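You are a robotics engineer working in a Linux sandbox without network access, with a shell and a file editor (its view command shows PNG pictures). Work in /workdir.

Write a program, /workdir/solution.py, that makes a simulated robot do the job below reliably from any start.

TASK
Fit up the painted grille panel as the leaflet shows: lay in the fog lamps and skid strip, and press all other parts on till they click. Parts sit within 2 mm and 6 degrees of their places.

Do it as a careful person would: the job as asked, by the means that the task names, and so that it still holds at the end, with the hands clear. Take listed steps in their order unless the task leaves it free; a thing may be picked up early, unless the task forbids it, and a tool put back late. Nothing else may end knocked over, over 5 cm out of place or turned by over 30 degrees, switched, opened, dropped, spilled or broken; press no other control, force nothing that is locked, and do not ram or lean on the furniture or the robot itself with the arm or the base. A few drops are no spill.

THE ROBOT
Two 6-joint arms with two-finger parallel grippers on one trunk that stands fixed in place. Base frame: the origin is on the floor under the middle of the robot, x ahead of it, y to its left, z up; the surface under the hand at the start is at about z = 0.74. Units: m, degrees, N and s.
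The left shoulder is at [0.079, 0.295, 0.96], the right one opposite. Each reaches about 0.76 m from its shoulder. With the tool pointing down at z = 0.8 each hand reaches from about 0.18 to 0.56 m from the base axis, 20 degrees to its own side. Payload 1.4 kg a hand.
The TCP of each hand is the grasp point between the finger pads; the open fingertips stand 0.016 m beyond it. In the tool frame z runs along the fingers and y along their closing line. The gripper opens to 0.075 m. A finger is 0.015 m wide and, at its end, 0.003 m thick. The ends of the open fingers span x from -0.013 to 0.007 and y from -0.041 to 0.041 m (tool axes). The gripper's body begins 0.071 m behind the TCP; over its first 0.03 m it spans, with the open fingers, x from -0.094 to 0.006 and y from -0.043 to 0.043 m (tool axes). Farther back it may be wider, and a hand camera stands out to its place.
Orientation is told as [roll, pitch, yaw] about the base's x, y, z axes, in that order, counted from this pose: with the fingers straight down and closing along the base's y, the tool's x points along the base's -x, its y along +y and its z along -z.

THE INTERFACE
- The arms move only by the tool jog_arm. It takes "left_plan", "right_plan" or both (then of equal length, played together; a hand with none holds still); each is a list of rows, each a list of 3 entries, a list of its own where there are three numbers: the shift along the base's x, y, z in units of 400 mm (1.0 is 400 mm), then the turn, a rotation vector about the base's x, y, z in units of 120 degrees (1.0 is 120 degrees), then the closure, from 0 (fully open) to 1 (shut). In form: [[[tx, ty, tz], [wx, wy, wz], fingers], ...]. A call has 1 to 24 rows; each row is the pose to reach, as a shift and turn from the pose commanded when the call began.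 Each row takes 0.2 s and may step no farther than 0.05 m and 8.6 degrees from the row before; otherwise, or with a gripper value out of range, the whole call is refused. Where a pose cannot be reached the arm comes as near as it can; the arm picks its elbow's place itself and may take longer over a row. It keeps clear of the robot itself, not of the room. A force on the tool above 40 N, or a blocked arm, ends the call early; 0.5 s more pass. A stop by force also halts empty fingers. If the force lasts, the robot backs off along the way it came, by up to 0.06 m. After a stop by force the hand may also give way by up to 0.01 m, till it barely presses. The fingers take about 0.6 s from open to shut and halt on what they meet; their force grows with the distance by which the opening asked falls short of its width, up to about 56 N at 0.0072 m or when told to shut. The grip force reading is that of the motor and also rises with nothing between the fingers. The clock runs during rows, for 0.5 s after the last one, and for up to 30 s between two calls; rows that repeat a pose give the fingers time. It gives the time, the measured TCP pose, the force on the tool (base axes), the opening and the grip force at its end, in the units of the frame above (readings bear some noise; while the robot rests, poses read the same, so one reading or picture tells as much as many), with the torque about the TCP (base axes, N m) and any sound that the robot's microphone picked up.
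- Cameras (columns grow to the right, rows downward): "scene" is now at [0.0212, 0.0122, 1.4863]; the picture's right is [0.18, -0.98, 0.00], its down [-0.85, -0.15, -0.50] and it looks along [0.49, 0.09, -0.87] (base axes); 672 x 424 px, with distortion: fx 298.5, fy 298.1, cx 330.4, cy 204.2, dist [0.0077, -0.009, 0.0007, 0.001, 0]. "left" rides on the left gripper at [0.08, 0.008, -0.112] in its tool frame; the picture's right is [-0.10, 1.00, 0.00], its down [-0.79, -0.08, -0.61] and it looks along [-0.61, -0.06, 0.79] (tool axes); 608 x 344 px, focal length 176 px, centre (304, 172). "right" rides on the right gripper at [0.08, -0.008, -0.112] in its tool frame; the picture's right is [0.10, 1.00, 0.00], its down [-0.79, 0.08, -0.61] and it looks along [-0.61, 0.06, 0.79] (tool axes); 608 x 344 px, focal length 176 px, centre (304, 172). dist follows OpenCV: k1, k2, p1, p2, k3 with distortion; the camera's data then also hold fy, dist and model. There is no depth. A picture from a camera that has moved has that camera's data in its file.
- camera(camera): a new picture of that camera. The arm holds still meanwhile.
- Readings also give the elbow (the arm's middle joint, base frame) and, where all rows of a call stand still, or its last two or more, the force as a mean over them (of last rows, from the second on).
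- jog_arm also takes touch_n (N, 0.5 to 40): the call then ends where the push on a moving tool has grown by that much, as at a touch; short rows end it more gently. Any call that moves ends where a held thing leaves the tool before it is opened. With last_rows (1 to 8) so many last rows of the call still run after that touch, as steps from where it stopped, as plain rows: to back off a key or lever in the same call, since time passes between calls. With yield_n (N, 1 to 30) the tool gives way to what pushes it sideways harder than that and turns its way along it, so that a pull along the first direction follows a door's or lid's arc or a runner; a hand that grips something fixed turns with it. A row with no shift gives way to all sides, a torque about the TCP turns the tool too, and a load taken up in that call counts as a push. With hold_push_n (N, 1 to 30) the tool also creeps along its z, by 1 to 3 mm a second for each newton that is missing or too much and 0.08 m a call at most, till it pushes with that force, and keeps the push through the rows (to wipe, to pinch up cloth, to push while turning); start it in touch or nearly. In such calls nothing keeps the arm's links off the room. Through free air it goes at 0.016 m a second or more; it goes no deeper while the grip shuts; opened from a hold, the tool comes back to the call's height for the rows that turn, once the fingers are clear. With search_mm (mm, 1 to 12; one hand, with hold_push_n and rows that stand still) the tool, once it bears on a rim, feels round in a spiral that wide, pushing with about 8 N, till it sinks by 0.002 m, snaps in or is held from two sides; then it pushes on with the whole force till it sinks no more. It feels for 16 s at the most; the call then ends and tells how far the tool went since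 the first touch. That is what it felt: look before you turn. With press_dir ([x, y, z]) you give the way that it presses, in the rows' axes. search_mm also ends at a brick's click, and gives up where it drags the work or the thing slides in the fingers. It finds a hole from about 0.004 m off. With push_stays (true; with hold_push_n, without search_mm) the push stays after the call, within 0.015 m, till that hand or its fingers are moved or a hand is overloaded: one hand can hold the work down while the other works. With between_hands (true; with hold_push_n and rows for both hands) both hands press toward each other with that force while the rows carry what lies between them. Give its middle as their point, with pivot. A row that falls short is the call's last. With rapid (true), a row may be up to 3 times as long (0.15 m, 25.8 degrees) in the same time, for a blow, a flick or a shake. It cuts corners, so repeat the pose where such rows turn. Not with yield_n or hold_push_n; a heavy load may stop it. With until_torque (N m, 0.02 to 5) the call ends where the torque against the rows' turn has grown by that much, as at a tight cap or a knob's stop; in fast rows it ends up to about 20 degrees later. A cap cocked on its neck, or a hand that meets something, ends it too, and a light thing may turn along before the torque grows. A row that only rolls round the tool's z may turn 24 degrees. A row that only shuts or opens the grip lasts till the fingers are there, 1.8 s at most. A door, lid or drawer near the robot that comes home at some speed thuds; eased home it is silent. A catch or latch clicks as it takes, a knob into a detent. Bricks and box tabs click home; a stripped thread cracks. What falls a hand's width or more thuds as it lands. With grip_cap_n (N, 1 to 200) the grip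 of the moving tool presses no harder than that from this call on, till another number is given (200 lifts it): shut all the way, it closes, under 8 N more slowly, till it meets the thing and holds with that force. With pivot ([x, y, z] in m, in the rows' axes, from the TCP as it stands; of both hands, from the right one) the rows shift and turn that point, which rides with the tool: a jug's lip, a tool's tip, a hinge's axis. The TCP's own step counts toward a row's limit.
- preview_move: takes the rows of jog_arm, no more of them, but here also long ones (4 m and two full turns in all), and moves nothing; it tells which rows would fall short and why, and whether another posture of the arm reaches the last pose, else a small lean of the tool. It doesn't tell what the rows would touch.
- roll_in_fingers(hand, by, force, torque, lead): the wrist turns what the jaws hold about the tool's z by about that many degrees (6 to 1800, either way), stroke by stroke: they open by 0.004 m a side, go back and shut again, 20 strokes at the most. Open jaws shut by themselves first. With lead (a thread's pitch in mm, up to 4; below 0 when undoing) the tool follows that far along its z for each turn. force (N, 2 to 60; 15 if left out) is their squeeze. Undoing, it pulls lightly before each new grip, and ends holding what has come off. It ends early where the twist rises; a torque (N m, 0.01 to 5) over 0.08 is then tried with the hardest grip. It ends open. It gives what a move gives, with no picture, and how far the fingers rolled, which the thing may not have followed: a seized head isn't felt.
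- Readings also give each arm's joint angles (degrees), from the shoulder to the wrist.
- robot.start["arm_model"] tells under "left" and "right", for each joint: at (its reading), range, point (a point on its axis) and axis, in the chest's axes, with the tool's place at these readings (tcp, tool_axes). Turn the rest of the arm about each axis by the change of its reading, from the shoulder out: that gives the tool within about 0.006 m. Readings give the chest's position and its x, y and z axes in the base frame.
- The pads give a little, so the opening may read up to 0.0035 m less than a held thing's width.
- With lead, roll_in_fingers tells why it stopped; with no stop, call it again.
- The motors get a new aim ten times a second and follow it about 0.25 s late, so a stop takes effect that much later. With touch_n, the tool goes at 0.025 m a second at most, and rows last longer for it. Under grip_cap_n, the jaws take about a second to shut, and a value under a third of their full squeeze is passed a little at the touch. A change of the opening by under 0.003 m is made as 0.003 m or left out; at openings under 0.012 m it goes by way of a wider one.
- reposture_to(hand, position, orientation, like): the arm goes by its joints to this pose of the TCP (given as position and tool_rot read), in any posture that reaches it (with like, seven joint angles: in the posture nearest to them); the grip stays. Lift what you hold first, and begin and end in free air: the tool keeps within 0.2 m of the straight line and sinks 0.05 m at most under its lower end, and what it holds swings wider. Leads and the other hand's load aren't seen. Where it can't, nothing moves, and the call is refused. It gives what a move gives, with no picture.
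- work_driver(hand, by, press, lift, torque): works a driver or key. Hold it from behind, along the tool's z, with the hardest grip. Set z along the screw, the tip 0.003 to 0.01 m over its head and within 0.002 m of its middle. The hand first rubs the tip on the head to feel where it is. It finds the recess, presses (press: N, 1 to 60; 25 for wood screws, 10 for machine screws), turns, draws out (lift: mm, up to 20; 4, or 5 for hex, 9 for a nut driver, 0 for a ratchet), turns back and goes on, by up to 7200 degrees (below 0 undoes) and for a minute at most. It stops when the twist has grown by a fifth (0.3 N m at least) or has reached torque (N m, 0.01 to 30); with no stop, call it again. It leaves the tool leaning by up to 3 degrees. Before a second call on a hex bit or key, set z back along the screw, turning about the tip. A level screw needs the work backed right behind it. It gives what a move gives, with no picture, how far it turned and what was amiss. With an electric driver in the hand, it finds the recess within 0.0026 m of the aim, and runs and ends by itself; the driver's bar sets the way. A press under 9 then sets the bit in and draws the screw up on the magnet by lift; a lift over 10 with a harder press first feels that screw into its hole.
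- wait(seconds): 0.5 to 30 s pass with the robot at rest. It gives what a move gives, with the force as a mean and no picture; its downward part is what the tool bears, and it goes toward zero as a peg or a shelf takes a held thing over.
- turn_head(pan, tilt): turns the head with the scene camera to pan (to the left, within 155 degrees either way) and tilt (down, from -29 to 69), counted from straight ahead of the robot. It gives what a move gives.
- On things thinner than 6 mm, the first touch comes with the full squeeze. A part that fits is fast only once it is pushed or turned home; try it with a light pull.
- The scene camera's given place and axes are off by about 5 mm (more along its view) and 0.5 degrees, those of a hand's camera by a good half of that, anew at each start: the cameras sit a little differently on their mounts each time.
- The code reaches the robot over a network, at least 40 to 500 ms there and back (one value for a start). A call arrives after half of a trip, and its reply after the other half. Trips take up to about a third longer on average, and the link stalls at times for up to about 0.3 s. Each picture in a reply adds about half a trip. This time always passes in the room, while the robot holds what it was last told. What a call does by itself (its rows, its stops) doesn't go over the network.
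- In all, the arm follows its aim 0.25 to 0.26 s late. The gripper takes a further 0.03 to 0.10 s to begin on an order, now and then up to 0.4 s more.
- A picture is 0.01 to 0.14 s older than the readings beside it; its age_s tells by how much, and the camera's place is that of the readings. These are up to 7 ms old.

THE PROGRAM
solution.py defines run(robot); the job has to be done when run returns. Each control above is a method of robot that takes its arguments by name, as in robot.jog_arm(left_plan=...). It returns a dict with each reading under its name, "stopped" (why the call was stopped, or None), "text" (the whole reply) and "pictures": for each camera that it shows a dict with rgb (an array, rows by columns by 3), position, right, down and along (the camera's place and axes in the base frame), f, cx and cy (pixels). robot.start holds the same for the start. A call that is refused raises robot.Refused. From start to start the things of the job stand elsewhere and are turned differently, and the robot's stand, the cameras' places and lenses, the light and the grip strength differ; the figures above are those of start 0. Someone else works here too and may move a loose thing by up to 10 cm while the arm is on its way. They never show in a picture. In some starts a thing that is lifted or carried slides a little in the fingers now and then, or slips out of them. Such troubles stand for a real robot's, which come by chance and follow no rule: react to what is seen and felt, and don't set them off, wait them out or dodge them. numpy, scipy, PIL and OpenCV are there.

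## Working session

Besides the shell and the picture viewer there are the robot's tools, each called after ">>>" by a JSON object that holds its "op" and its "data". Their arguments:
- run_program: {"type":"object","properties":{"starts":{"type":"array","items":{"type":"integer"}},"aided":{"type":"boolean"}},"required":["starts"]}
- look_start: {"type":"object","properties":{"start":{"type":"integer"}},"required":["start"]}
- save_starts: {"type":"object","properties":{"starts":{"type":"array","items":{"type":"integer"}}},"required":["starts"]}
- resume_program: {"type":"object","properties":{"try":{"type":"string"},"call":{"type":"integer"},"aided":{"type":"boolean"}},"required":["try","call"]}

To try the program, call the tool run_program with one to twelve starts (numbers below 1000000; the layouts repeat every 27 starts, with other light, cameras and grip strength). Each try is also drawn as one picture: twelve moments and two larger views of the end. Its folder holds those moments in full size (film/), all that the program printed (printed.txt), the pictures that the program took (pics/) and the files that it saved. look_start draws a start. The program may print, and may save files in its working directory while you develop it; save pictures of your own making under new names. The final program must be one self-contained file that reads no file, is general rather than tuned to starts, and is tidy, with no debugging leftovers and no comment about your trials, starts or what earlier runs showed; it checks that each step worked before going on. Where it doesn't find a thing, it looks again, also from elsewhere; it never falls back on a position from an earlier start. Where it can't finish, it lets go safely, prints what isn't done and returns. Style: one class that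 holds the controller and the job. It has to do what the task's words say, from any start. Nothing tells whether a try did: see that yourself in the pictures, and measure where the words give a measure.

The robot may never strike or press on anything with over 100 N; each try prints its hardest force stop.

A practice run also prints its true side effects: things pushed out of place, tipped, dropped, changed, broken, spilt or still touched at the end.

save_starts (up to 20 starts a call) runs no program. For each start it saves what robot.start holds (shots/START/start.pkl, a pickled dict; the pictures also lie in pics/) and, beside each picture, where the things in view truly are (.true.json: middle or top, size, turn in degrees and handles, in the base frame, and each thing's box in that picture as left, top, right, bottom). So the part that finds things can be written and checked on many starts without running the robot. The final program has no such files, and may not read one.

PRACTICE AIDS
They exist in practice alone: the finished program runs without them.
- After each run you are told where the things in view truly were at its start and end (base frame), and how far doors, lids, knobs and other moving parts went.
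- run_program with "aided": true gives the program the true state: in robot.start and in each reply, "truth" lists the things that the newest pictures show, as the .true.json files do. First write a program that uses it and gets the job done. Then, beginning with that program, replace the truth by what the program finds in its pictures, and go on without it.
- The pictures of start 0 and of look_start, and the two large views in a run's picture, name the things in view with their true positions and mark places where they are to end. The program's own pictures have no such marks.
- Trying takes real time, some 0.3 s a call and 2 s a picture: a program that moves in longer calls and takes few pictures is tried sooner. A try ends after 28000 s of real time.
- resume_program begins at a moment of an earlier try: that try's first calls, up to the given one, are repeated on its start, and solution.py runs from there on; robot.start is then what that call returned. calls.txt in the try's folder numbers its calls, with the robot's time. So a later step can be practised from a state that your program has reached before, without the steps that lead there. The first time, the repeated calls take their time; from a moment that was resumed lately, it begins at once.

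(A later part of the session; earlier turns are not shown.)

View /workdir/v/a.png

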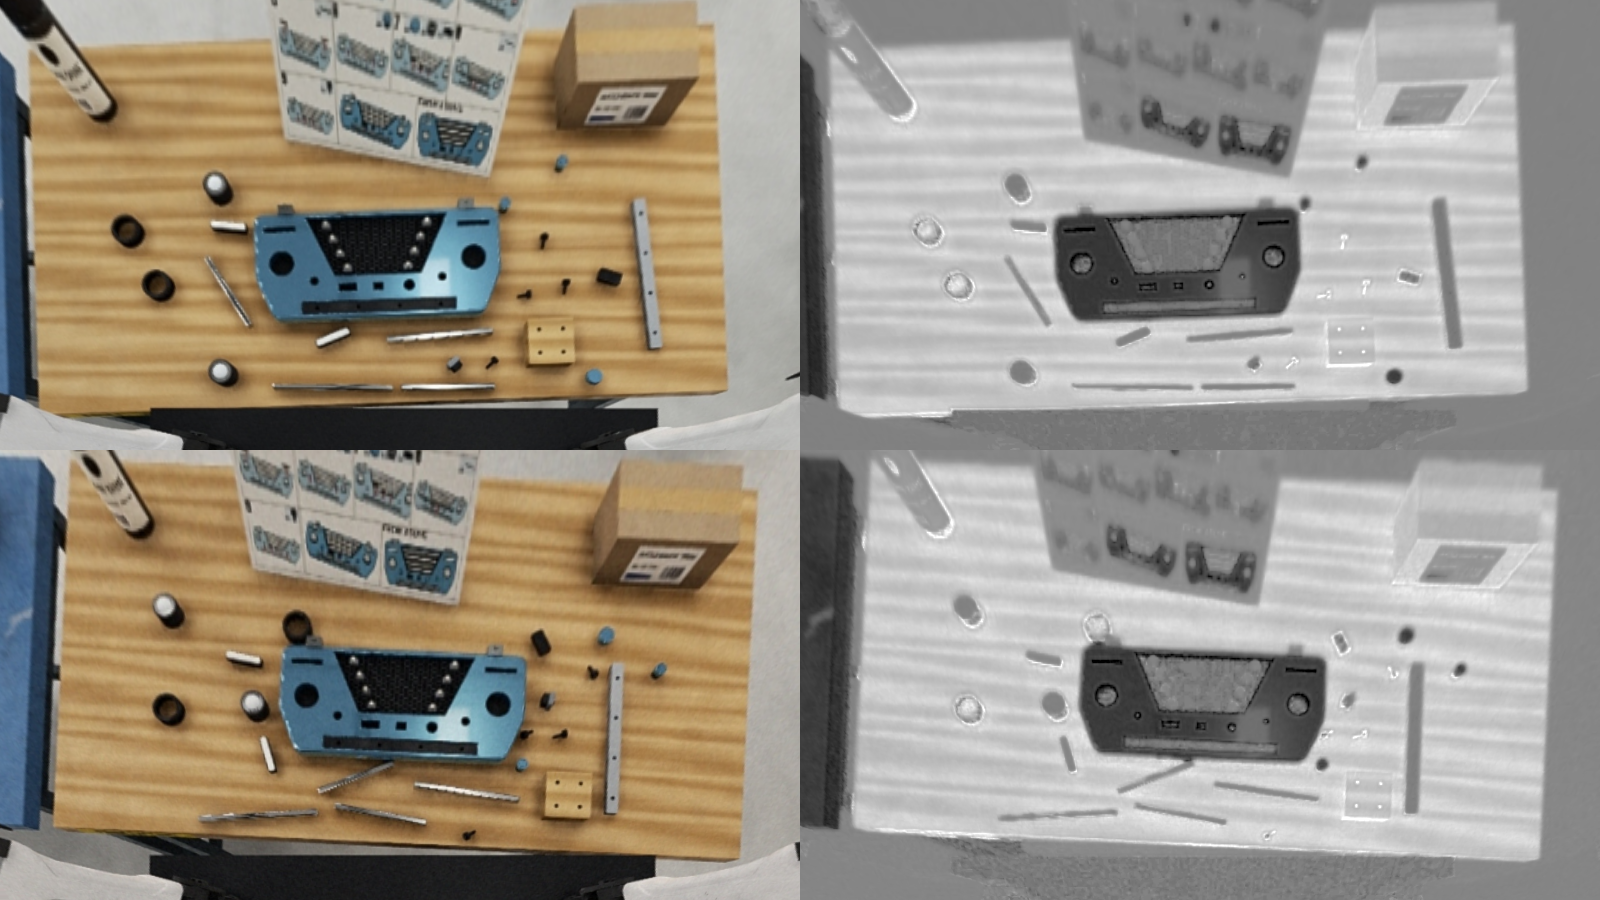

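```bash
cd /workdir && ls -la src dev runs | head -80
```

```text
dev:
total 47160
drwxr-xr-x  2 agent agent     4096 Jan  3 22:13 .
drwxr-xr-x 10 agent agent     4096 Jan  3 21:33 ..
-rw-r--r--  1 agent agent 18869087 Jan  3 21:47 PV0.pkl
-rw-r--r--  1 agent agent 18869135 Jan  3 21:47 PV1.pkl
-rw-r--r--  1 agent agent  5661993 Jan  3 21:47 PV2.pkl
-rw-r--r--  1 agent agent  3434583 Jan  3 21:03 V.pkl
-rw-r--r--  1 agent agent     2318 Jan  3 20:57 base0.py
-rwxr-xr-x  1 agent agent      262 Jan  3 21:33 build.sh
-rw-r--r--  1 agent agent     2352 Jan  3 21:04 cal.pkl
-rw-r--r--  1 agent agent   175379 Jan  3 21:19 cal0.pkl
-rw-r--r--  1 agent agent   162059 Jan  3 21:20 cal1.pkl
-rw-r--r--  1 agent agent   172979 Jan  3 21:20 cal7.pkl
-rw-r--r--  1 agent agent     1356 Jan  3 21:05 calcam.py
-rw-r--r--  1 agent agent     2671 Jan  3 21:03 calib.py
-rw-r--r--  1 agent agent     3422 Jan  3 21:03 calib2.py
-rw-r--r--  1 agent agent     4070 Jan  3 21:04 calib3.py
-rw-r--r--  1 agent agent     3471 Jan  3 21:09 core.py
-rw-r--r--  1 agent agent     1355 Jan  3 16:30 e1.py
-rw-r--r--  1 agent agent     2255 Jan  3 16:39 e2.py
-rw-r--r--  1 agent agent     3007 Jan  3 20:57 e3.py
-rw-r--r--  1 agent agent     3430 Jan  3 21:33 e4.py
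-rw-r--r--  1 agent agent     2137 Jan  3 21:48 e5.py
-rw-r--r--  1 agent agent     1388 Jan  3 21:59 e6.py
-rw-r--r--  1 agent agent     1874 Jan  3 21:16 fitfing.py
-rw-r--r--  1 agent agent     2739 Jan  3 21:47 fitparts.py
-rw-r--r--  1 agent agent     1291 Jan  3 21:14 fitshape.py
-rw-r--r--  1 agent agent     2517 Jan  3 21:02 fitviews.py
-rw-r--r--  1 agent agent     3732 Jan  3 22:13 hooks.py
-rw-r--r--  1 agent agent     2217 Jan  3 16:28 kin.py
-rw-r--r--  1 agent agent     1134 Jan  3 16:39 kinlib.py
-rw-r--r--  1 agent agent     4136 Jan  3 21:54 lib.py
-rw-r--r--  1 agent agent   800926 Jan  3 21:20 meas.pkl
-rw-r--r--  1 agent agent      588 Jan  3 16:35 mont.py
-rw-r--r--  1 agent agent     2612 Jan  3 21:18 oldcal.py
-rw-r--r--  1 agent agent     4237 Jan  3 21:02 panel0.py
-rw-r--r--  1 agent agent     3130 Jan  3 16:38 panels.pkl
-rwxr-xr-x  1 agent agent      179 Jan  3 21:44 rd.sh
-rw-r--r--  1 agent agent     1918 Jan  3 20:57 vis0.py

runs:
total 80
drwxr-xr-x 20 agent agent 4096 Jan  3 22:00 .
drwxr-xr-x 10 agent agent 4096 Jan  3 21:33 ..
drwxr-xr-x  3 agent agent 4096 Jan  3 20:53 002_start1
drwxr-xr-x  2 agent agent 4096 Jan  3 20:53 004_start0
drwxr-xr-x  2 agent agent 4096 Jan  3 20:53 005_start0
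drwxr-xr-x  2 agent agent 4096 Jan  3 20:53 005_start1
drwxr-xr-x  4 agent agent 4096 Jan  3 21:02 006_start0
drwxr-xr-x  4 agent agent 4096 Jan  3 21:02 006_start1
drwxr-xr-x  4 agent agent 4096 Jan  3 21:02 006_start7
drwxr-xr-x  4 agent agent 4096 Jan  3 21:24 007_start12
drwxr-xr-x  4 agent agent 4096 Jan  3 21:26 008_start12
drwxr-xr-x  4 agent agent 4096 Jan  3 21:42 009_start13
drwxr-xr-x  4 agent agent 4096 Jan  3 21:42 009_start8
drwxr-xr-x  4 agent agent 4096 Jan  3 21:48 010_start13
drwxr-xr-x  4 agent agent 4096 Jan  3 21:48 010_start5
drwxr-xr-x  4 agent agent 4096 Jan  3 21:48 010_start8
drwxr-xr-x  4 agent agent 4096 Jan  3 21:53 011_start13
drwxr-xr-x  4 agent agent 4096 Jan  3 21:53 011_start8
drwxr-xr-x  4 agent agent 4096 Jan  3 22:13 012_start13
drwxr-xr-x  4 agent agent 4096 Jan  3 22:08 012_start8

src:
total 60
drwxr-xr-x  2 agent agent  4096 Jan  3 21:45 .
drwxr-xr-x 10 agent agent  4096 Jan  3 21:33 ..
-rw-r--r--  1 agent agent  7310 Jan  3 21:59 a_core.py
-rw-r--r--  1 agent agent  7868 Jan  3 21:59 b_shapes.py
-rw-r--r--  1 agent agent  9593 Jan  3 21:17 c_vision.py
-rw-r--r--  1 agent agent  7871 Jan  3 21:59 d_plan.py
-rw-r--r--  1 agent agent 16323 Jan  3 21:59 f_job.py
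```

```bash
cd /workdir && cat src/a_core.py src/b_shapes.py src/c_vision.py
```

```text
"""Fits up the grille panel: finds each part, takes it, sets it in its place and presses it home."""
from types import SimpleNamespace

import cv2
import numpy as np
from scipy.ndimage import map_coordinates
from scipy.spatial import ConvexHull
from scipy.spatial.transform import Rotation

MM = 0.001
DEG = np.pi / 180
TABLE_Z = 0.74
PANEL_Z = 0.774


# Poses are 4 x 4 matrices; most helpers also take stacks of them.

def shift(x=0.0, y=0.0, z=0.0):
    offset = np.stack(np.broadcast_arrays(x, y, z), -1)
    pose = np.tile(np.eye(4), offset.shape[:-1] + (1, 1))
    pose[..., :3, 3] = offset
    return pose


def turn(axis, angle):
    i, j = {"x": (1, 2), "y": (2, 0), "z": (0, 1)}[axis]
    pose = np.tile(np.eye(4), np.shape(angle) + (1, 1))
    pose[..., i, i] = pose[..., j, j] = np.cos(angle)
    pose[..., j, i] = np.sin(angle)
    pose[..., i, j] = -np.sin(angle)
    return pose


def to_pose(vector):
    """Pose from a shift and a rotation vector."""
    vector = np.asarray(vector, float)
    pose = shift(vector[..., 0], vector[..., 1], vector[..., 2])
    pose[..., :3, :3] = Rotation.from_rotvec(vector[..., 3:]).as_matrix()
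    return pose


def to_vector(pose):
    return np.concatenate([pose[..., :3, 3], Rotation.from_matrix(pose[..., :3, :3]).as_rotvec()], -1)


def inverse(pose):
    return np.linalg.inv(pose)


def apply(pose, points):
    points = np.asarray(points, float)
    if points.ndim == 1:
        return pose[..., :3, :3] @ points + pose[..., :3, 3]
    return points @ np.swapaxes(pose[..., :3, :3], -1, -2) + pose[..., None, :3, 3]


def norm(vectors):
    return np.linalg.norm(vectors, axis=-1)


def difference(pose, origin):
    """The shift and the rotation vector that lead from one pose to another."""
    return np.concatenate([(pose - origin)[..., :3, 3], to_vector(pose @ inverse(origin))[..., 3:]], -1)


# The arm. Joints: azimuth, shoulder, elbow, wrist pitch, wrist swing, roll.

SHOULDER = {"left": shift(0.06, 0.3, 0.96), "right": shift(0.06, -0.3, 0.96)}
FINGERS_DOWN = turn("y", np.pi)
WRIST_TO_TOOL = shift(-0.044, 0, -0.1663) @ FINGERS_DOWN
SHOULDER_OFFSET, UPPER_ARM, FOREARM, FOREARM_BEND, WRIST_LINK = 0.02, 0.264, 0.25224, 13.76 * DEG, 0.074
JOINT_LOW = np.array([-140, -60, 22, -87, -80, -117]) * DEG
JOINT_HIGH = np.array([140, 115, 165, 87, 80, 117]) * DEG


def forward(joints):
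    """Tool pose in the shoulder's frame."""
    azimuth, shoulder, elbow, pitch, swing, roll = np.moveaxis(joints, -1, 0)
    return (turn("z", azimuth) @ shift(x=SHOULDER_OFFSET) @ turn("y", shoulder) @ shift(z=UPPER_ARM)
            @ turn("y", elbow - FOREARM_BEND) @ shift(z=FOREARM) @ turn("y", pitch + FOREARM_BEND - np.pi)
            @ shift(z=-WRIST_LINK) @ turn("x", swing) @ turn("z", roll) @ WRIST_TO_TOOL)


def backward(pose):
    """Joint angles for a tool pose in the shoulder's frame; the elbow is straight if it is too far."""
    wrist = pose @ inverse(WRIST_TO_TOOL)
    azimuth = np.arctan2(wrist[..., 1, 3], wrist[..., 0, 3])
    wrist = turn("z", -azimuth) @ wrist
    lean = np.arctan2(wrist[..., 0, 2], wrist[..., 2, 2])
    swing = -np.arcsin(np.clip(wrist[..., 1, 2], -1, 1))
    roll = np.arctan2(wrist[..., 1, 0], wrist[..., 1, 1])
    out = wrist[..., 0, 3] + WRIST_LINK * np.sin(lean) - SHOULDER_OFFSET
    up = wrist[..., 2, 3] + WRIST_LINK * np.cos(lean)
    bend = np.arccos(np.clip((out**2 + up**2 - UPPER_ARM**2 - FOREARM**2) / (2 * UPPER_ARM * FOREARM), -1, 1))
    shoulder = np.arctan2(out, up) - np.arctan2(FOREARM * np.sin(bend), UPPER_ARM + FOREARM * np.cos(bend))
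    elbow = bend + FOREARM_BEND
    return np.stack([azimuth, shoulder, elbow, lean + np.pi - shoulder - elbow, swing, roll], -1)


# What is estimated for each arm: how it differs from its readings, and the pose of the part it deals with.

OFFSETS, BASE, MOUNT, GIVE, LOCAL, PART = (slice(6 * k, 6 * k + 6) for k in range(6))
LOCAL_SIGMA = np.array([0.09, 0.07, 0.09, 0.17, 0.15, 0.2]) * DEG
GIVE_MEAN = np.array([0.13, 0.045, 0.045, 0.4, 0.17, 0.09]) * DEG
STATE_SIGMA = np.concatenate([np.array([1, 2, 2, 3.5, 1.5, 3.5]) * DEG, [16 * MM, 9 * MM, 9 * MM], [0.7 * DEG] * 3,
                              [2 * MM, 2.5 * MM, 3.5 * MM], [0.35 * DEG] * 3, 0.6 * GIVE_MEAN, LOCAL_SIGMA, [MM] * 6])


def true_joints(arm, states, joints):
    """Joint angles for their readings, with offsets, sag under gravity and play in the gears."""
    _, shoulder, elbow, pitch, _, _ = np.moveaxis(joints, -1, 0)
    upper, fore = UPPER_ARM * np.sin(shoulder), FOREARM * np.sin(shoulder + elbow - FOREARM_BEND)
    hand = apply(forward(joints * [0, 1, 1, 1, 1, 1]), [-0.025, 0, -0.09])
    at_wrist = 6.2 * WRIST_LINK * np.sin(shoulder + elbow + pitch) + 6.9 * (hand[..., 0] - SHOULDER_OFFSET - upper - fore)
    at_elbow = at_wrist + 20.3 * fore
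    loads = np.stack(np.broadcast_arrays(arm.play, at_elbow + 32.6 * upper, at_elbow, at_wrist,
                                         -np.tanh(hand[..., 1] / 0.007), 0), -1)
    actual = joints + states[..., OFFSETS] + states[..., LOCAL] + states[..., GIVE] * loads
    actual[..., 3] += states[..., GIVE][..., 5] * np.tanh(at_wrist / 0.1)
    return actual


def true_tool(arm, states, joints):
    return SHOULDER[arm.name] @ to_pose(states[..., BASE]) @ forward(true_joints(arm, states, joints))


def joints_for(arm, poses):
    """The joint readings at which the tool truly has these poses in the room."""
    joints = wanted = backward(inverse(SHOULDER[arm.name] @ to_pose(arm.belief.mean[BASE])) @ poses)
    for _ in range(2):
        joints = joints + wanted - true_joints(arm, arm.belief.mean, joints)
    return joints


def new_belief(sigma):
    return SimpleNamespace(mean=np.zeros(len(sigma)), cov=np.diag(np.square(sigma)))


def loosen(belief, block, sigma, keep=0.0):
    """Keeps only a share of what is known about a block of the state and adds new doubt."""
    belief.mean[block] *= keep
    belief.cov[block] *= keep
    belief.cov[:, block] *= keep
    belief.cov[block, block] += np.diag(np.square(sigma))


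def root_of(belief):
    return np.linalg.cholesky(belief.cov + 1e-14 * np.eye(len(belief.mean)))


def adjust(belief, misfit, sigma, start=None, outlier=np.inf, shared=0.0):
    """The belief after learning that misfit(state) is zero, within sigma and an error shared by all entries."""
    root, size = root_of(belief), len(belief.mean)
    place = np.append(np.zeros(size) if start is None else np.linalg.solve(root, start - belief.mean), 0)
    for _ in range(3):
        state = belief.mean + root @ place[:size]
        values = misfit(np.vstack([state, state + 1e-3 * root.T]))
        slopes = np.vstack([(values[1:] - values[0]) / 1e-3, np.full(values.shape[1], shared)])
        errors = values[0] + shared * place[size]
        weighted = slopes / np.square(sigma) / (1 + (errors / outlier) ** 2) ** 2
        information = weighted @ slopes.T + np.eye(size + 1)
        place -= np.linalg.solve(information, weighted @ errors + place)
    return SimpleNamespace(mean=belief.mean + root @ place[:size], surprise=norm(place),
                           cov=root @ inverse(information)[:size, :size] @ root.T)


def nudged(pose, about, vector):
    """A pose after a small shift and a turn about a point."""
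    return shift(*about) @ to_pose(vector) @ shift(*-about) @ pose


# Shapes are unions of convex solids of one colour each, given in millimetres.

WOOD, BLACK, BLUE, GREY, WHITE, CHROME = range(6)
PALETTE = np.array([[200, 150, 80], [25, 25, 28], [75, 145, 190], [145, 145, 148], [225, 225, 225], [140, 140, 140.0]])


def prism(outline, low, high):
    return np.array([(x, y, z) for x, y in outline for z in (low, high)], float)


def oblong(length, width, x=0.0, y=0.0, corner=0.0):
    angles = (np.arange(4)[:, None] + np.linspace(0, 1, 4 if corner else 1)) * np.pi / 2
    centres = np.array([[1, 1], [-1, 1], [-1, -1], [1, -1]]) * [length / 2 - corner, width / 2 - corner] + [x, y]
    return (centres[:, None] + corner * np.stack([np.cos(angles), np.sin(angles)], -1)).reshape(-1, 2)


def circle(diameter, x=0.0, y=0.0):
    angles = np.arange(24) * 15 * DEG
    return 0.5035 * diameter * np.stack([np.cos(angles), np.sin(angles)], -1) + [x, y]


def opening(outline, level=0.0):
    """A hole, as the dark patch that it makes in a face."""
    return prism(outline, level, level + 0.05), BLACK


def make_shape(traced, plain=()):
    """Face planes of all solids, and sample points along the edges of those that are traced in pictures."""
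    planes, samples, corners = [], [], []
    for index, (points, colour) in enumerate([*traced, *plain]):
        hull = ConvexHull(np.asarray(points) * MM)
        planes.append(np.unique(hull.equations.round(7), axis=0))
        corners.append(hull.points[hull.vertices])
        for face, side in np.argwhere(hull.neighbors > np.arange(len(hull.neighbors))[:, None]):
            normals = hull.equations[[face, hull.neighbors[face, side]], :3]
            first, last = hull.points[np.delete(hull.simplices[face], side)]
            if index < len(traced) and normals[0] @ normals[1] < 0.9999 and norm(last - first) > 0.3 * MM:
                count = int(np.ceil(norm(last - first) / (3 * MM)))
                step = (last - first) / count
                samples += [[*(first + (k + 0.5) * step), *step, *normals.ravel(), colour] for k in range(count)]
    samples, points = np.reshape(samples, (-1, 13)), np.vstack(corners)
    centre = (points.min(0) + points.max(0)) / 2
    return SimpleNamespace(planes=np.vstack(planes), starts=np.cumsum([0] + [len(p) for p in planes[:-1]]),
                           colours=np.array([colour for _, colour in [*traced, *plain]]), solids=corners,
                           corners=points, centre=centre, radius=norm(points - centre).max(),
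                           points=samples[:, :3], steps=samples[:, 3:6], faces=samples[:, 6:12].reshape(-1, 2, 3),
                           paint=samples[:, 12].astype(int))


def make_finger(sections, side):
    """Each section: z, back x, front x, inner y and outer y, counted from the gripping face."""
    rings = [[(back, side * inner, z), (front, side * inner, z), (front, side * outer, z), (back, side * (inner + 1), z)]
             for z, back, front, inner, outer in sections]
    pieces = [(a + b, BLACK) for a, b in zip(rings, rings[1:])]
    return make_shape(pieces[:-1], pieces[-1:])


FINGER_SECTIONS = [(16.9, -5, 5.9, 0.15, 2.7), (5, -15.9, 6.3, 0.15, 4.5), (-10.8, -29.9, 6.5, 1, 7.2),
                   (-46.3, -58.9, 6.3, 2.6, 22.3), (-66, -72, 6.3, 3, 30)]
FINGERS = {side: make_finger(FINGER_SECTIONS, side) for side in (1, -1)}
PALM = make_shape([], [(prism(oblong(104, 104, -42), -170, -62), BLACK)])

PANEL_OUTLINE = [(-203, -101), (203, -101), (235, -20), (235, 101), (-235, 101), (-235, -20)]
PANEL_HOLES = [[(-83.9, -21.85), (83.9, -21.85), (137.3, 93.3), (-137.3, 93.3)], oblong(300.8, 24.8, 0, -82),
               circle(48.4, -186, 6), circle(48.4, 186, 6), oblong(62.2, 10, -188, 72), oblong(62.2, 10, 188, 72),
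               circle(17.3, -124, -30), circle(17.3, 124, -30), oblong(36.3, 16.4, -60, -44),
               oblong(20.2, 16.4, 0, -44), circle(22.4, 60, -44)]
PANEL = make_shape([opening(hole) for hole in PANEL_HOLES], [(prism(PANEL_OUTLINE, -34, 0), BLUE)])


def round_solid(*levels):
    """A turned body from (diameter, height) pairs."""
    return np.array([(x, y, z) for diameter, z in levels for x, y in circle(diameter)])


def make_ring():
    points = round_solid((57, 0), (57, 17.5), (43, 17.5), (43, 14), (48.5, 0)).reshape(5, -1, 3)
    return make_shape([(points[:, [k - 1, k]].reshape(-1, 3), BLACK) for k in range(points.shape[1])])


def make_slat(length):
    return make_shape([(np.vstack([prism(oblong(length, 11), 12, 12.5), prism(oblong(length - 3, 8), 13, 14)]), CHROME)],
                      [(prism(oblong(length - 0.1, 10.9), 0, 12), WOOD)])


def make_kind(name, shape, seats, width, sunk, stub, length=0, clips=(0,), tilt=0):
    """A kind of part. Its origin is the middle of its underside, and x runs along it.

    seats: the places of its origin on the panel; width: across the jaws; sunk: how much of it the fingers must
    leave free; stub: how far it goes in; length: none for round parts; clips: where along x it is pressed;
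    tilt: how it lies on the table.
    """
    return SimpleNamespace(name=name, shape=shape, seats=[shift(*np.multiply(seat, MM)) for seat in seats],
                           width=width * MM, sunk=sunk * MM, stub=stub * MM, length=length * MM,
                           clips=np.multiply(clips, MM), tilt=tilt * DEG, height=shape.corners[:, 2].max(),
                           turns=turn("z", np.arange(0, 360, 180 if length else 15) * DEG))


RIVET_PLACES = (-120, -40, 40, 120)
SLATS = [make_kind(name + " chrome slat", make_slat(162 + 26 * k), [(0, 28 * k - 6, -2)], 12, 4, 7, 162 + 26 * k,
                   (-59 - 13 * k, 59 + 13 * k)) for k, name in enumerate(["shortest", "short", "long", "longest"])]
FOG_LAMP = make_kind("fog lamp", make_shape([(prism(circle(48), 0, 27), BLACK)], [(round_solid((36, 27), (24, 36)), WHITE)]),
                     [(-186, 6, -13), (186, 6, -13)], 48, 13, 13, clips=())
LAMP_RING = make_kind("lamp ring", make_ring(), [(-186, 6, 0), (186, 6, 0)], 57, 3, 14)
RUNNING_LAMP = make_kind("running lamp", make_shape(
    [(prism(oblong(61, 9), 0, 7), BLACK), (prism(oblong(72, 16, corner=4), 7, 16), BLACK),
     (prism(oblong(68, 12, corner=3), 16, 19), WHITE)]), [(-188, 72, -7), (188, 72, -7)], 16, 7, 7, 72)
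SENSOR = make_kind("parking sensor", make_shape(
    [(prism(circle(16.4), 0, 12), BLACK), (round_solid((21.6, 11.5), (21.6, 19.2), (17.6, 21)), BLUE)]),
    [(-124, -30, -12), (124, -30, -12)], 22, 12, 12)
TOWING_COVER = make_kind("towing eye cover", make_shape(
    [(prism(circle(21.4), 0, 8), BLACK), (round_solid((30.6, 8), (30.6, 14.2), (26.5, 17)), BLUE)]),
    [(60, -44, -8)], 31, 8, 8)
FRONT_CAMERA = make_kind("front camera", make_shape(
    [(prism(oblong(19.6, 15.4), 0, 11), BLACK), (prism(oblong(26, 22, corner=2), 11, 21.2), CHROME)],
    [(round_solid((13, 21), (13, 24), (4, 27)), CHROME)]), [(0, -44, -11)], 22, 11, 11, 26, tilt=90)
RADAR_COVER = make_kind("radar cover", make_shape(
    [(prism(oblong(35.4, 15.4), 0, 7), BLACK),
     (np.vstack([prism(oblong(45.6, 23.4, corner=3), 8, 15), prism(oblong(40, 18), 7, 17)]), BLACK)]),
    [(-60, -44, -7)], 24, 7, 7, 46)
SKID_STRIP = make_kind("skid strip", make_shape(
    [(prism(oblong(300, 24), 0, 12), GREY)] + [opening(circle(7.5, x), 12) for x in RIVET_PLACES]),
    [(0, -82, -3)], 24, 3, 3, 300, clips=())
RIVET = make_kind("push rivet", make_shape([(prism(circle(6.5), 0, 18), BLACK), (prism(circle(16), 18, 28), BLACK)]),
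                  [(x, -82, -9) for x in RIVET_PLACES], 16, 18, 18, tilt=75)
LEAFLET = [*SLATS[::-1], FOG_LAMP, LAMP_RING, RUNNING_LAMP, SENSOR, TOWING_COVER, FRONT_CAMERA, RADAR_COVER,
           SKID_STRIP, RIVET]
BLOCK = make_kind("block", make_shape([opening(circle(7.5, x, y), 22) for x in (-22, 22) for y in (-22, 22)],
                                      [(prism(oblong(90, 90), 0, 22), WOOD)]), [], 90, 0, 0, 90)


# Pictures. A body is a shape with its pose.

SCENE_SIGMA = [4 * MM, 4 * MM, 8 * MM, 0.4 * DEG, 0.4 * DEG, 0.4 * DEG]


def read_picture(data):
    pose = shift(*data["position"])
    left, _, right = np.linalg.svd(np.array([data["right"], data["down"], data["along"]], float).T)
    pose[:3, :3] = left @ right
    return SimpleNamespace(rgb=np.asarray(data["rgb"], np.float32), pose=pose,
                           focal=np.array([data["f"], data.get("fy", data["f"])], float),
                           middle=np.array([data["cx"], data["cy"]]) - 0.5,
                           lens=np.array(data.get("dist", np.zeros(5)), float))


def project(picture, points):
    """Pixels of points in the camera's frame."""
    flat = points[..., :2] / np.maximum(points[..., 2:], MM)
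    if picture.lens.any():
        k1, k2, p1, p2, k3 = picture.lens
        square = np.minimum((flat**2).sum(-1, keepdims=True), 3)
        flat = flat * (1 + square * (k1 + square * (k2 + square * k3)) + 2 * flat @ [[p2], [p1]]) + square * [p2, p1]
    return flat * picture.focal + picture.middle


def in_frame(picture, pixels, margin=3):
    return ((pixels > margin) & (pixels < np.array(picture.rgb.shape[1::-1]) - 1 - margin)).all(-1)


def sample(image, pixels):
    """Values of an image at a two-dimensional array of pixels."""
    return cv2.remap(image, pixels.astype(np.float32), None, cv2.INTER_LINEAR, borderMode=cv2.BORDER_REPLICATE)


def unit(vectors):
    return vectors / (norm(vectors)[..., None] + 1e-12)


def moved(pose, bodies):
    return [(shape, pose @ own) for shape, own in bodies]


def cast(bodies, rays):
    """Distance and colour of what unit rays from the origin meet first."""
    distance, colour = np.full(len(rays), np.inf), np.full(len(rays), WOOD)
    for shape, pose in bodies:
        near = np.flatnonzero(norm(np.cross(rays, apply(pose, shape.centre))) < shape.radius)
        if len(near):
            normals = shape.planes[:, :3] @ pose[:3, :3].T
            slope = rays[near] @ normals.T + 1e-12
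            reach = (normals @ pose[:3, 3] - shape.planes[:, 3]) / slope
            enter = np.maximum.reduceat(np.where(slope < 0, reach, 0), shape.starts, 1)
            enter[enter >= np.minimum.reduceat(np.where(slope > 0, reach, np.inf), shape.starts, 1)] = np.inf
            nearer = enter.min(1) < distance[near]
            distance[near[nearer]] = enter.min(1)[nearer]
            colour[near[nearer]] = shape.colours[enter.argmin(1)[nearer]]
    return distance, colour


def outline(picture, bodies, others):
    """Points on the visible outlines of bodies in the camera's frame, with the colour step across each."""
    found = []
    for shape, pose in bodies:
        facing = (shape.faces * (inverse(pose)[:3, 3] - shape.points)[:, None]).sum(-1)
        rim = facing[:, 0] * facing[:, 1] < 0
        found.append(np.column_stack([apply(pose, shape.points[rim]), shape.steps[rim] @ pose[:3, :3].T,
                                      shape.faces[rim].sum(1) @ pose[:3, :3].T, shape.paint[rim]]))
    found = np.vstack(found)
    found = found[(found[:, 2] > 0.02) & in_frame(picture, project(picture, found[:, :3]))]
    points, steps, paint = found[:, :3], found[:, 3:6], found[:, 9].astype(int)
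    outward = unit(np.cross(points, steps))
    outward *= np.sign((outward * found[:, 6:9]).sum(1))[:, None]
    along = project(picture, points + steps / 2) - project(picture, points - steps / 2)
    across = unit(along[:, ::-1] * [1, -1])
    scale = ((project(picture, points + 1e-5 * outward) - project(picture, points)) * across).sum(1) / 1e-5
    rays = unit(points + np.array([-2, 0.02, 1.5])[:, None, None] * outward / (np.abs(scale)[:, None] + 1e-6))
    distance, colour = (a.reshape(3, -1) for a in cast(bodies + others, rays.reshape(-1, 3)))
    seen = (distance > norm(points) - [[0.02], [0.0005], [0.02]]).all(0) & (colour[1:] != paint).all(0)
    return SimpleNamespace(points=points[seen], across=(across * np.sign(scale)[:, None])[seen],
                           contrast=unit(PALETTE[colour[2]] - PALETTE[paint])[seen],
                           weight=np.minimum(norm(along) / 3, 1)[seen])


def search(picture, belief, place, edges):
    """The state, among those the belief allows, that lays the outline best on the picture."""
    root = root_of(belief)
    every = slice(None, None, 1 + len(edges.points) // 250)
    points, across, contrast, weight = edges.points[every], edges.across[every], edges.contrast[every], edges.weight[every]
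    pixels = project(picture, apply(place(np.vstack([belief.mean, belief.mean + 0.01 * root.T])), points))
    ways, sizes, _ = np.linalg.svd((pixels[1:] - pixels[0]).reshape(len(root), -1) / 0.01, full_matrices=False)
    spread = norm(sizes) / np.sqrt(len(points))
    basis = (root @ ways[:, :6]).T
    random = np.random.default_rng(0)
    trials = np.vstack([np.zeros(6), random.normal(size=(1500, 6)) * random.uniform(0.5, 1.6, (1500, 1))])
    best, scatter = trials[:1], 1.0
    while scatter * spread > 0.6:
        reach = np.clip(0.4 * scatter * spread, 1, 6)
        image = cv2.GaussianBlur(picture.rgb, (0, 0), 0.6 * reach)
        pixels = project(picture, apply(place(belief.mean + trials @ basis), points))
        step = ((sample(image, pixels + reach * across) - sample(image, pixels - reach * across)) * contrast).sum(-1)
        score = 60 * np.tanh(step / 50) @ weight / weight.sum() - 0.5 * (trials**2).sum(1)
        best = trials[np.argsort(-score)[:20]]
        scatter *= 0.7
        jitter = random.normal(size=(500, 6)) * np.minimum(0.4 * scatter * sizes[0] / (sizes[:6] + 1e-9), 0.5 * scatter**0.5)
        trials = np.vstack([best, np.repeat(best, 25, 0) + jitter])
    return belief.mean + best[0] @ basis


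def trace(picture, belief, place, bodies, others):
    """Fits the outline of bodies to a picture.

    place(states) gives the pose of the bodies' common frame in the camera's; others, in the camera's frame, may
    hide them. Returns the new belief, with the share and the length of the outline that was found.
    """
    def edges_at(state):
        pose = place(state)
        edges = outline(picture, moved(pose, bodies), others)
        edges.points = apply(inverse(pose), edges.points)
        return edges

    def misfit(states):
        return ((project(picture, apply(place(states), edges.points)) - targets) * edges.across).sum(-1)

    unseen = SimpleNamespace(mean=belief.mean, cov=belief.cov, surprise=0.0, share=0.0, length=0.0)
    edges = edges_at(belief.mean)
    if edges.weight.sum() < 4 or len(edges.points) < 6:
        return unseen
    state = search(picture, belief, place, edges)
    image = cv2.GaussianBlur(picture.rgb, (0, 0), 0.7)
    for reach in (3, 2, 1.5):
        edges = edges_at(state)
        if edges.weight.sum() < 4:
            return unseen
        pixels = project(picture, apply(place(state), edges.points))
        offsets = np.arange(-reach - 1, reach + 1.1, 0.5)
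        profile = (sample(image, pixels + offsets[:, None, None] * edges.across) * edges.contrast).sum(-1)
        slope = profile[2:] - profile[:-2]
        peaks = np.where((slope[1:-1] >= slope[2:]) & (slope[1:-1] > slope[:-2]), slope[1:-1], 0)
        index, column = (peaks / (1 + (offsets[2:-2, None] / reach) ** 2)).argmax(0), np.arange(len(pixels))
        before, peak, after = (slope[index + k, column] for k in range(3))
        fine = np.clip(0.25 * (after - before) / np.maximum(2 * peak - before - after, 1e-6), -0.25, 0.25)
        targets = pixels + (offsets[index + 2] + fine)[:, None] * edges.across
        weight = edges.weight * np.clip((peaks[index, column] - 4) / 8, 1e-6, 1)
        sigma = 0.3 * np.sqrt((1 + weight.sum() / 60) / weight)
        fit = adjust(belief, misfit, sigma, state, outlier=0.6 * reach, shared=0.2)
        state = fit.mean
    fit.length = weight @ (np.abs(misfit(state)) < 1)
    fit.share = fit.length / edges.weight.sum()
    return fit


def top_view(picture, image, xs, ys, z):
    """An image of the picture, laid out on a level grid with x along its rows."""
    grid = np.stack(np.broadcast_arrays(xs[:, None], ys[None], z), -1)
    return sample(image, project(picture, apply(inverse(picture.pose), grid)))


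def find_panel(picture):
    """Pose of the panel in the room, or None; x runs to the right along it and y away from the robot."""
    cell = 4 * MM
    xs, ys = np.arange(0.05, 0.95, cell), np.arange(-0.7, 0.7, cell)
    view = top_view(picture, picture.rgb, xs, ys, PANEL_Z)
    blueness = np.clip(4 * (view[..., 2] - view[..., 0]) / (view.mean(-1) + 20), -1, 1)
    patches = [(np.multiply(PANEL_OUTLINE, [1.08, 1.16]), -1), (PANEL_OUTLINE, 1)] + [(h, -0.5) for h in PANEL_HOLES]
    matches = []
    for yaw in np.arange(-120, -59, 1.5) * DEG:
        template = np.zeros((111, 151), np.float32)
        for patch, value in patches:
            cells = np.dot(patch, turn("z", yaw)[:2, :2].T) * MM / cell + [55, 75]
            cv2.fillPoly(template, [np.int32(16 * cells[:, ::-1])], value, shift=4)
        _, score, _, (column, row) = cv2.minMaxLoc(cv2.matchTemplate(blueness, template, cv2.TM_CCORR))
        matches.append((score, shift(xs[row + 55], ys[column + 75], PANEL_Z) @ turn("z", yaw)))
    rough = max(matches, key=lambda match: match[0])[1]
    belief = new_belief([*SCENE_SIGMA, 8 * MM, 8 * MM, 0, 0, 0, 2 * DEG])
    fit = trace(picture, belief, lambda s: inverse(picture.pose @ to_pose(s[..., :6])) @ rough @ to_pose(s[..., 6:]),
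                [(PANEL, shift())], [])
    return rough @ to_pose(fit.mean[6:]) if fit.share > 0.6 else None
```

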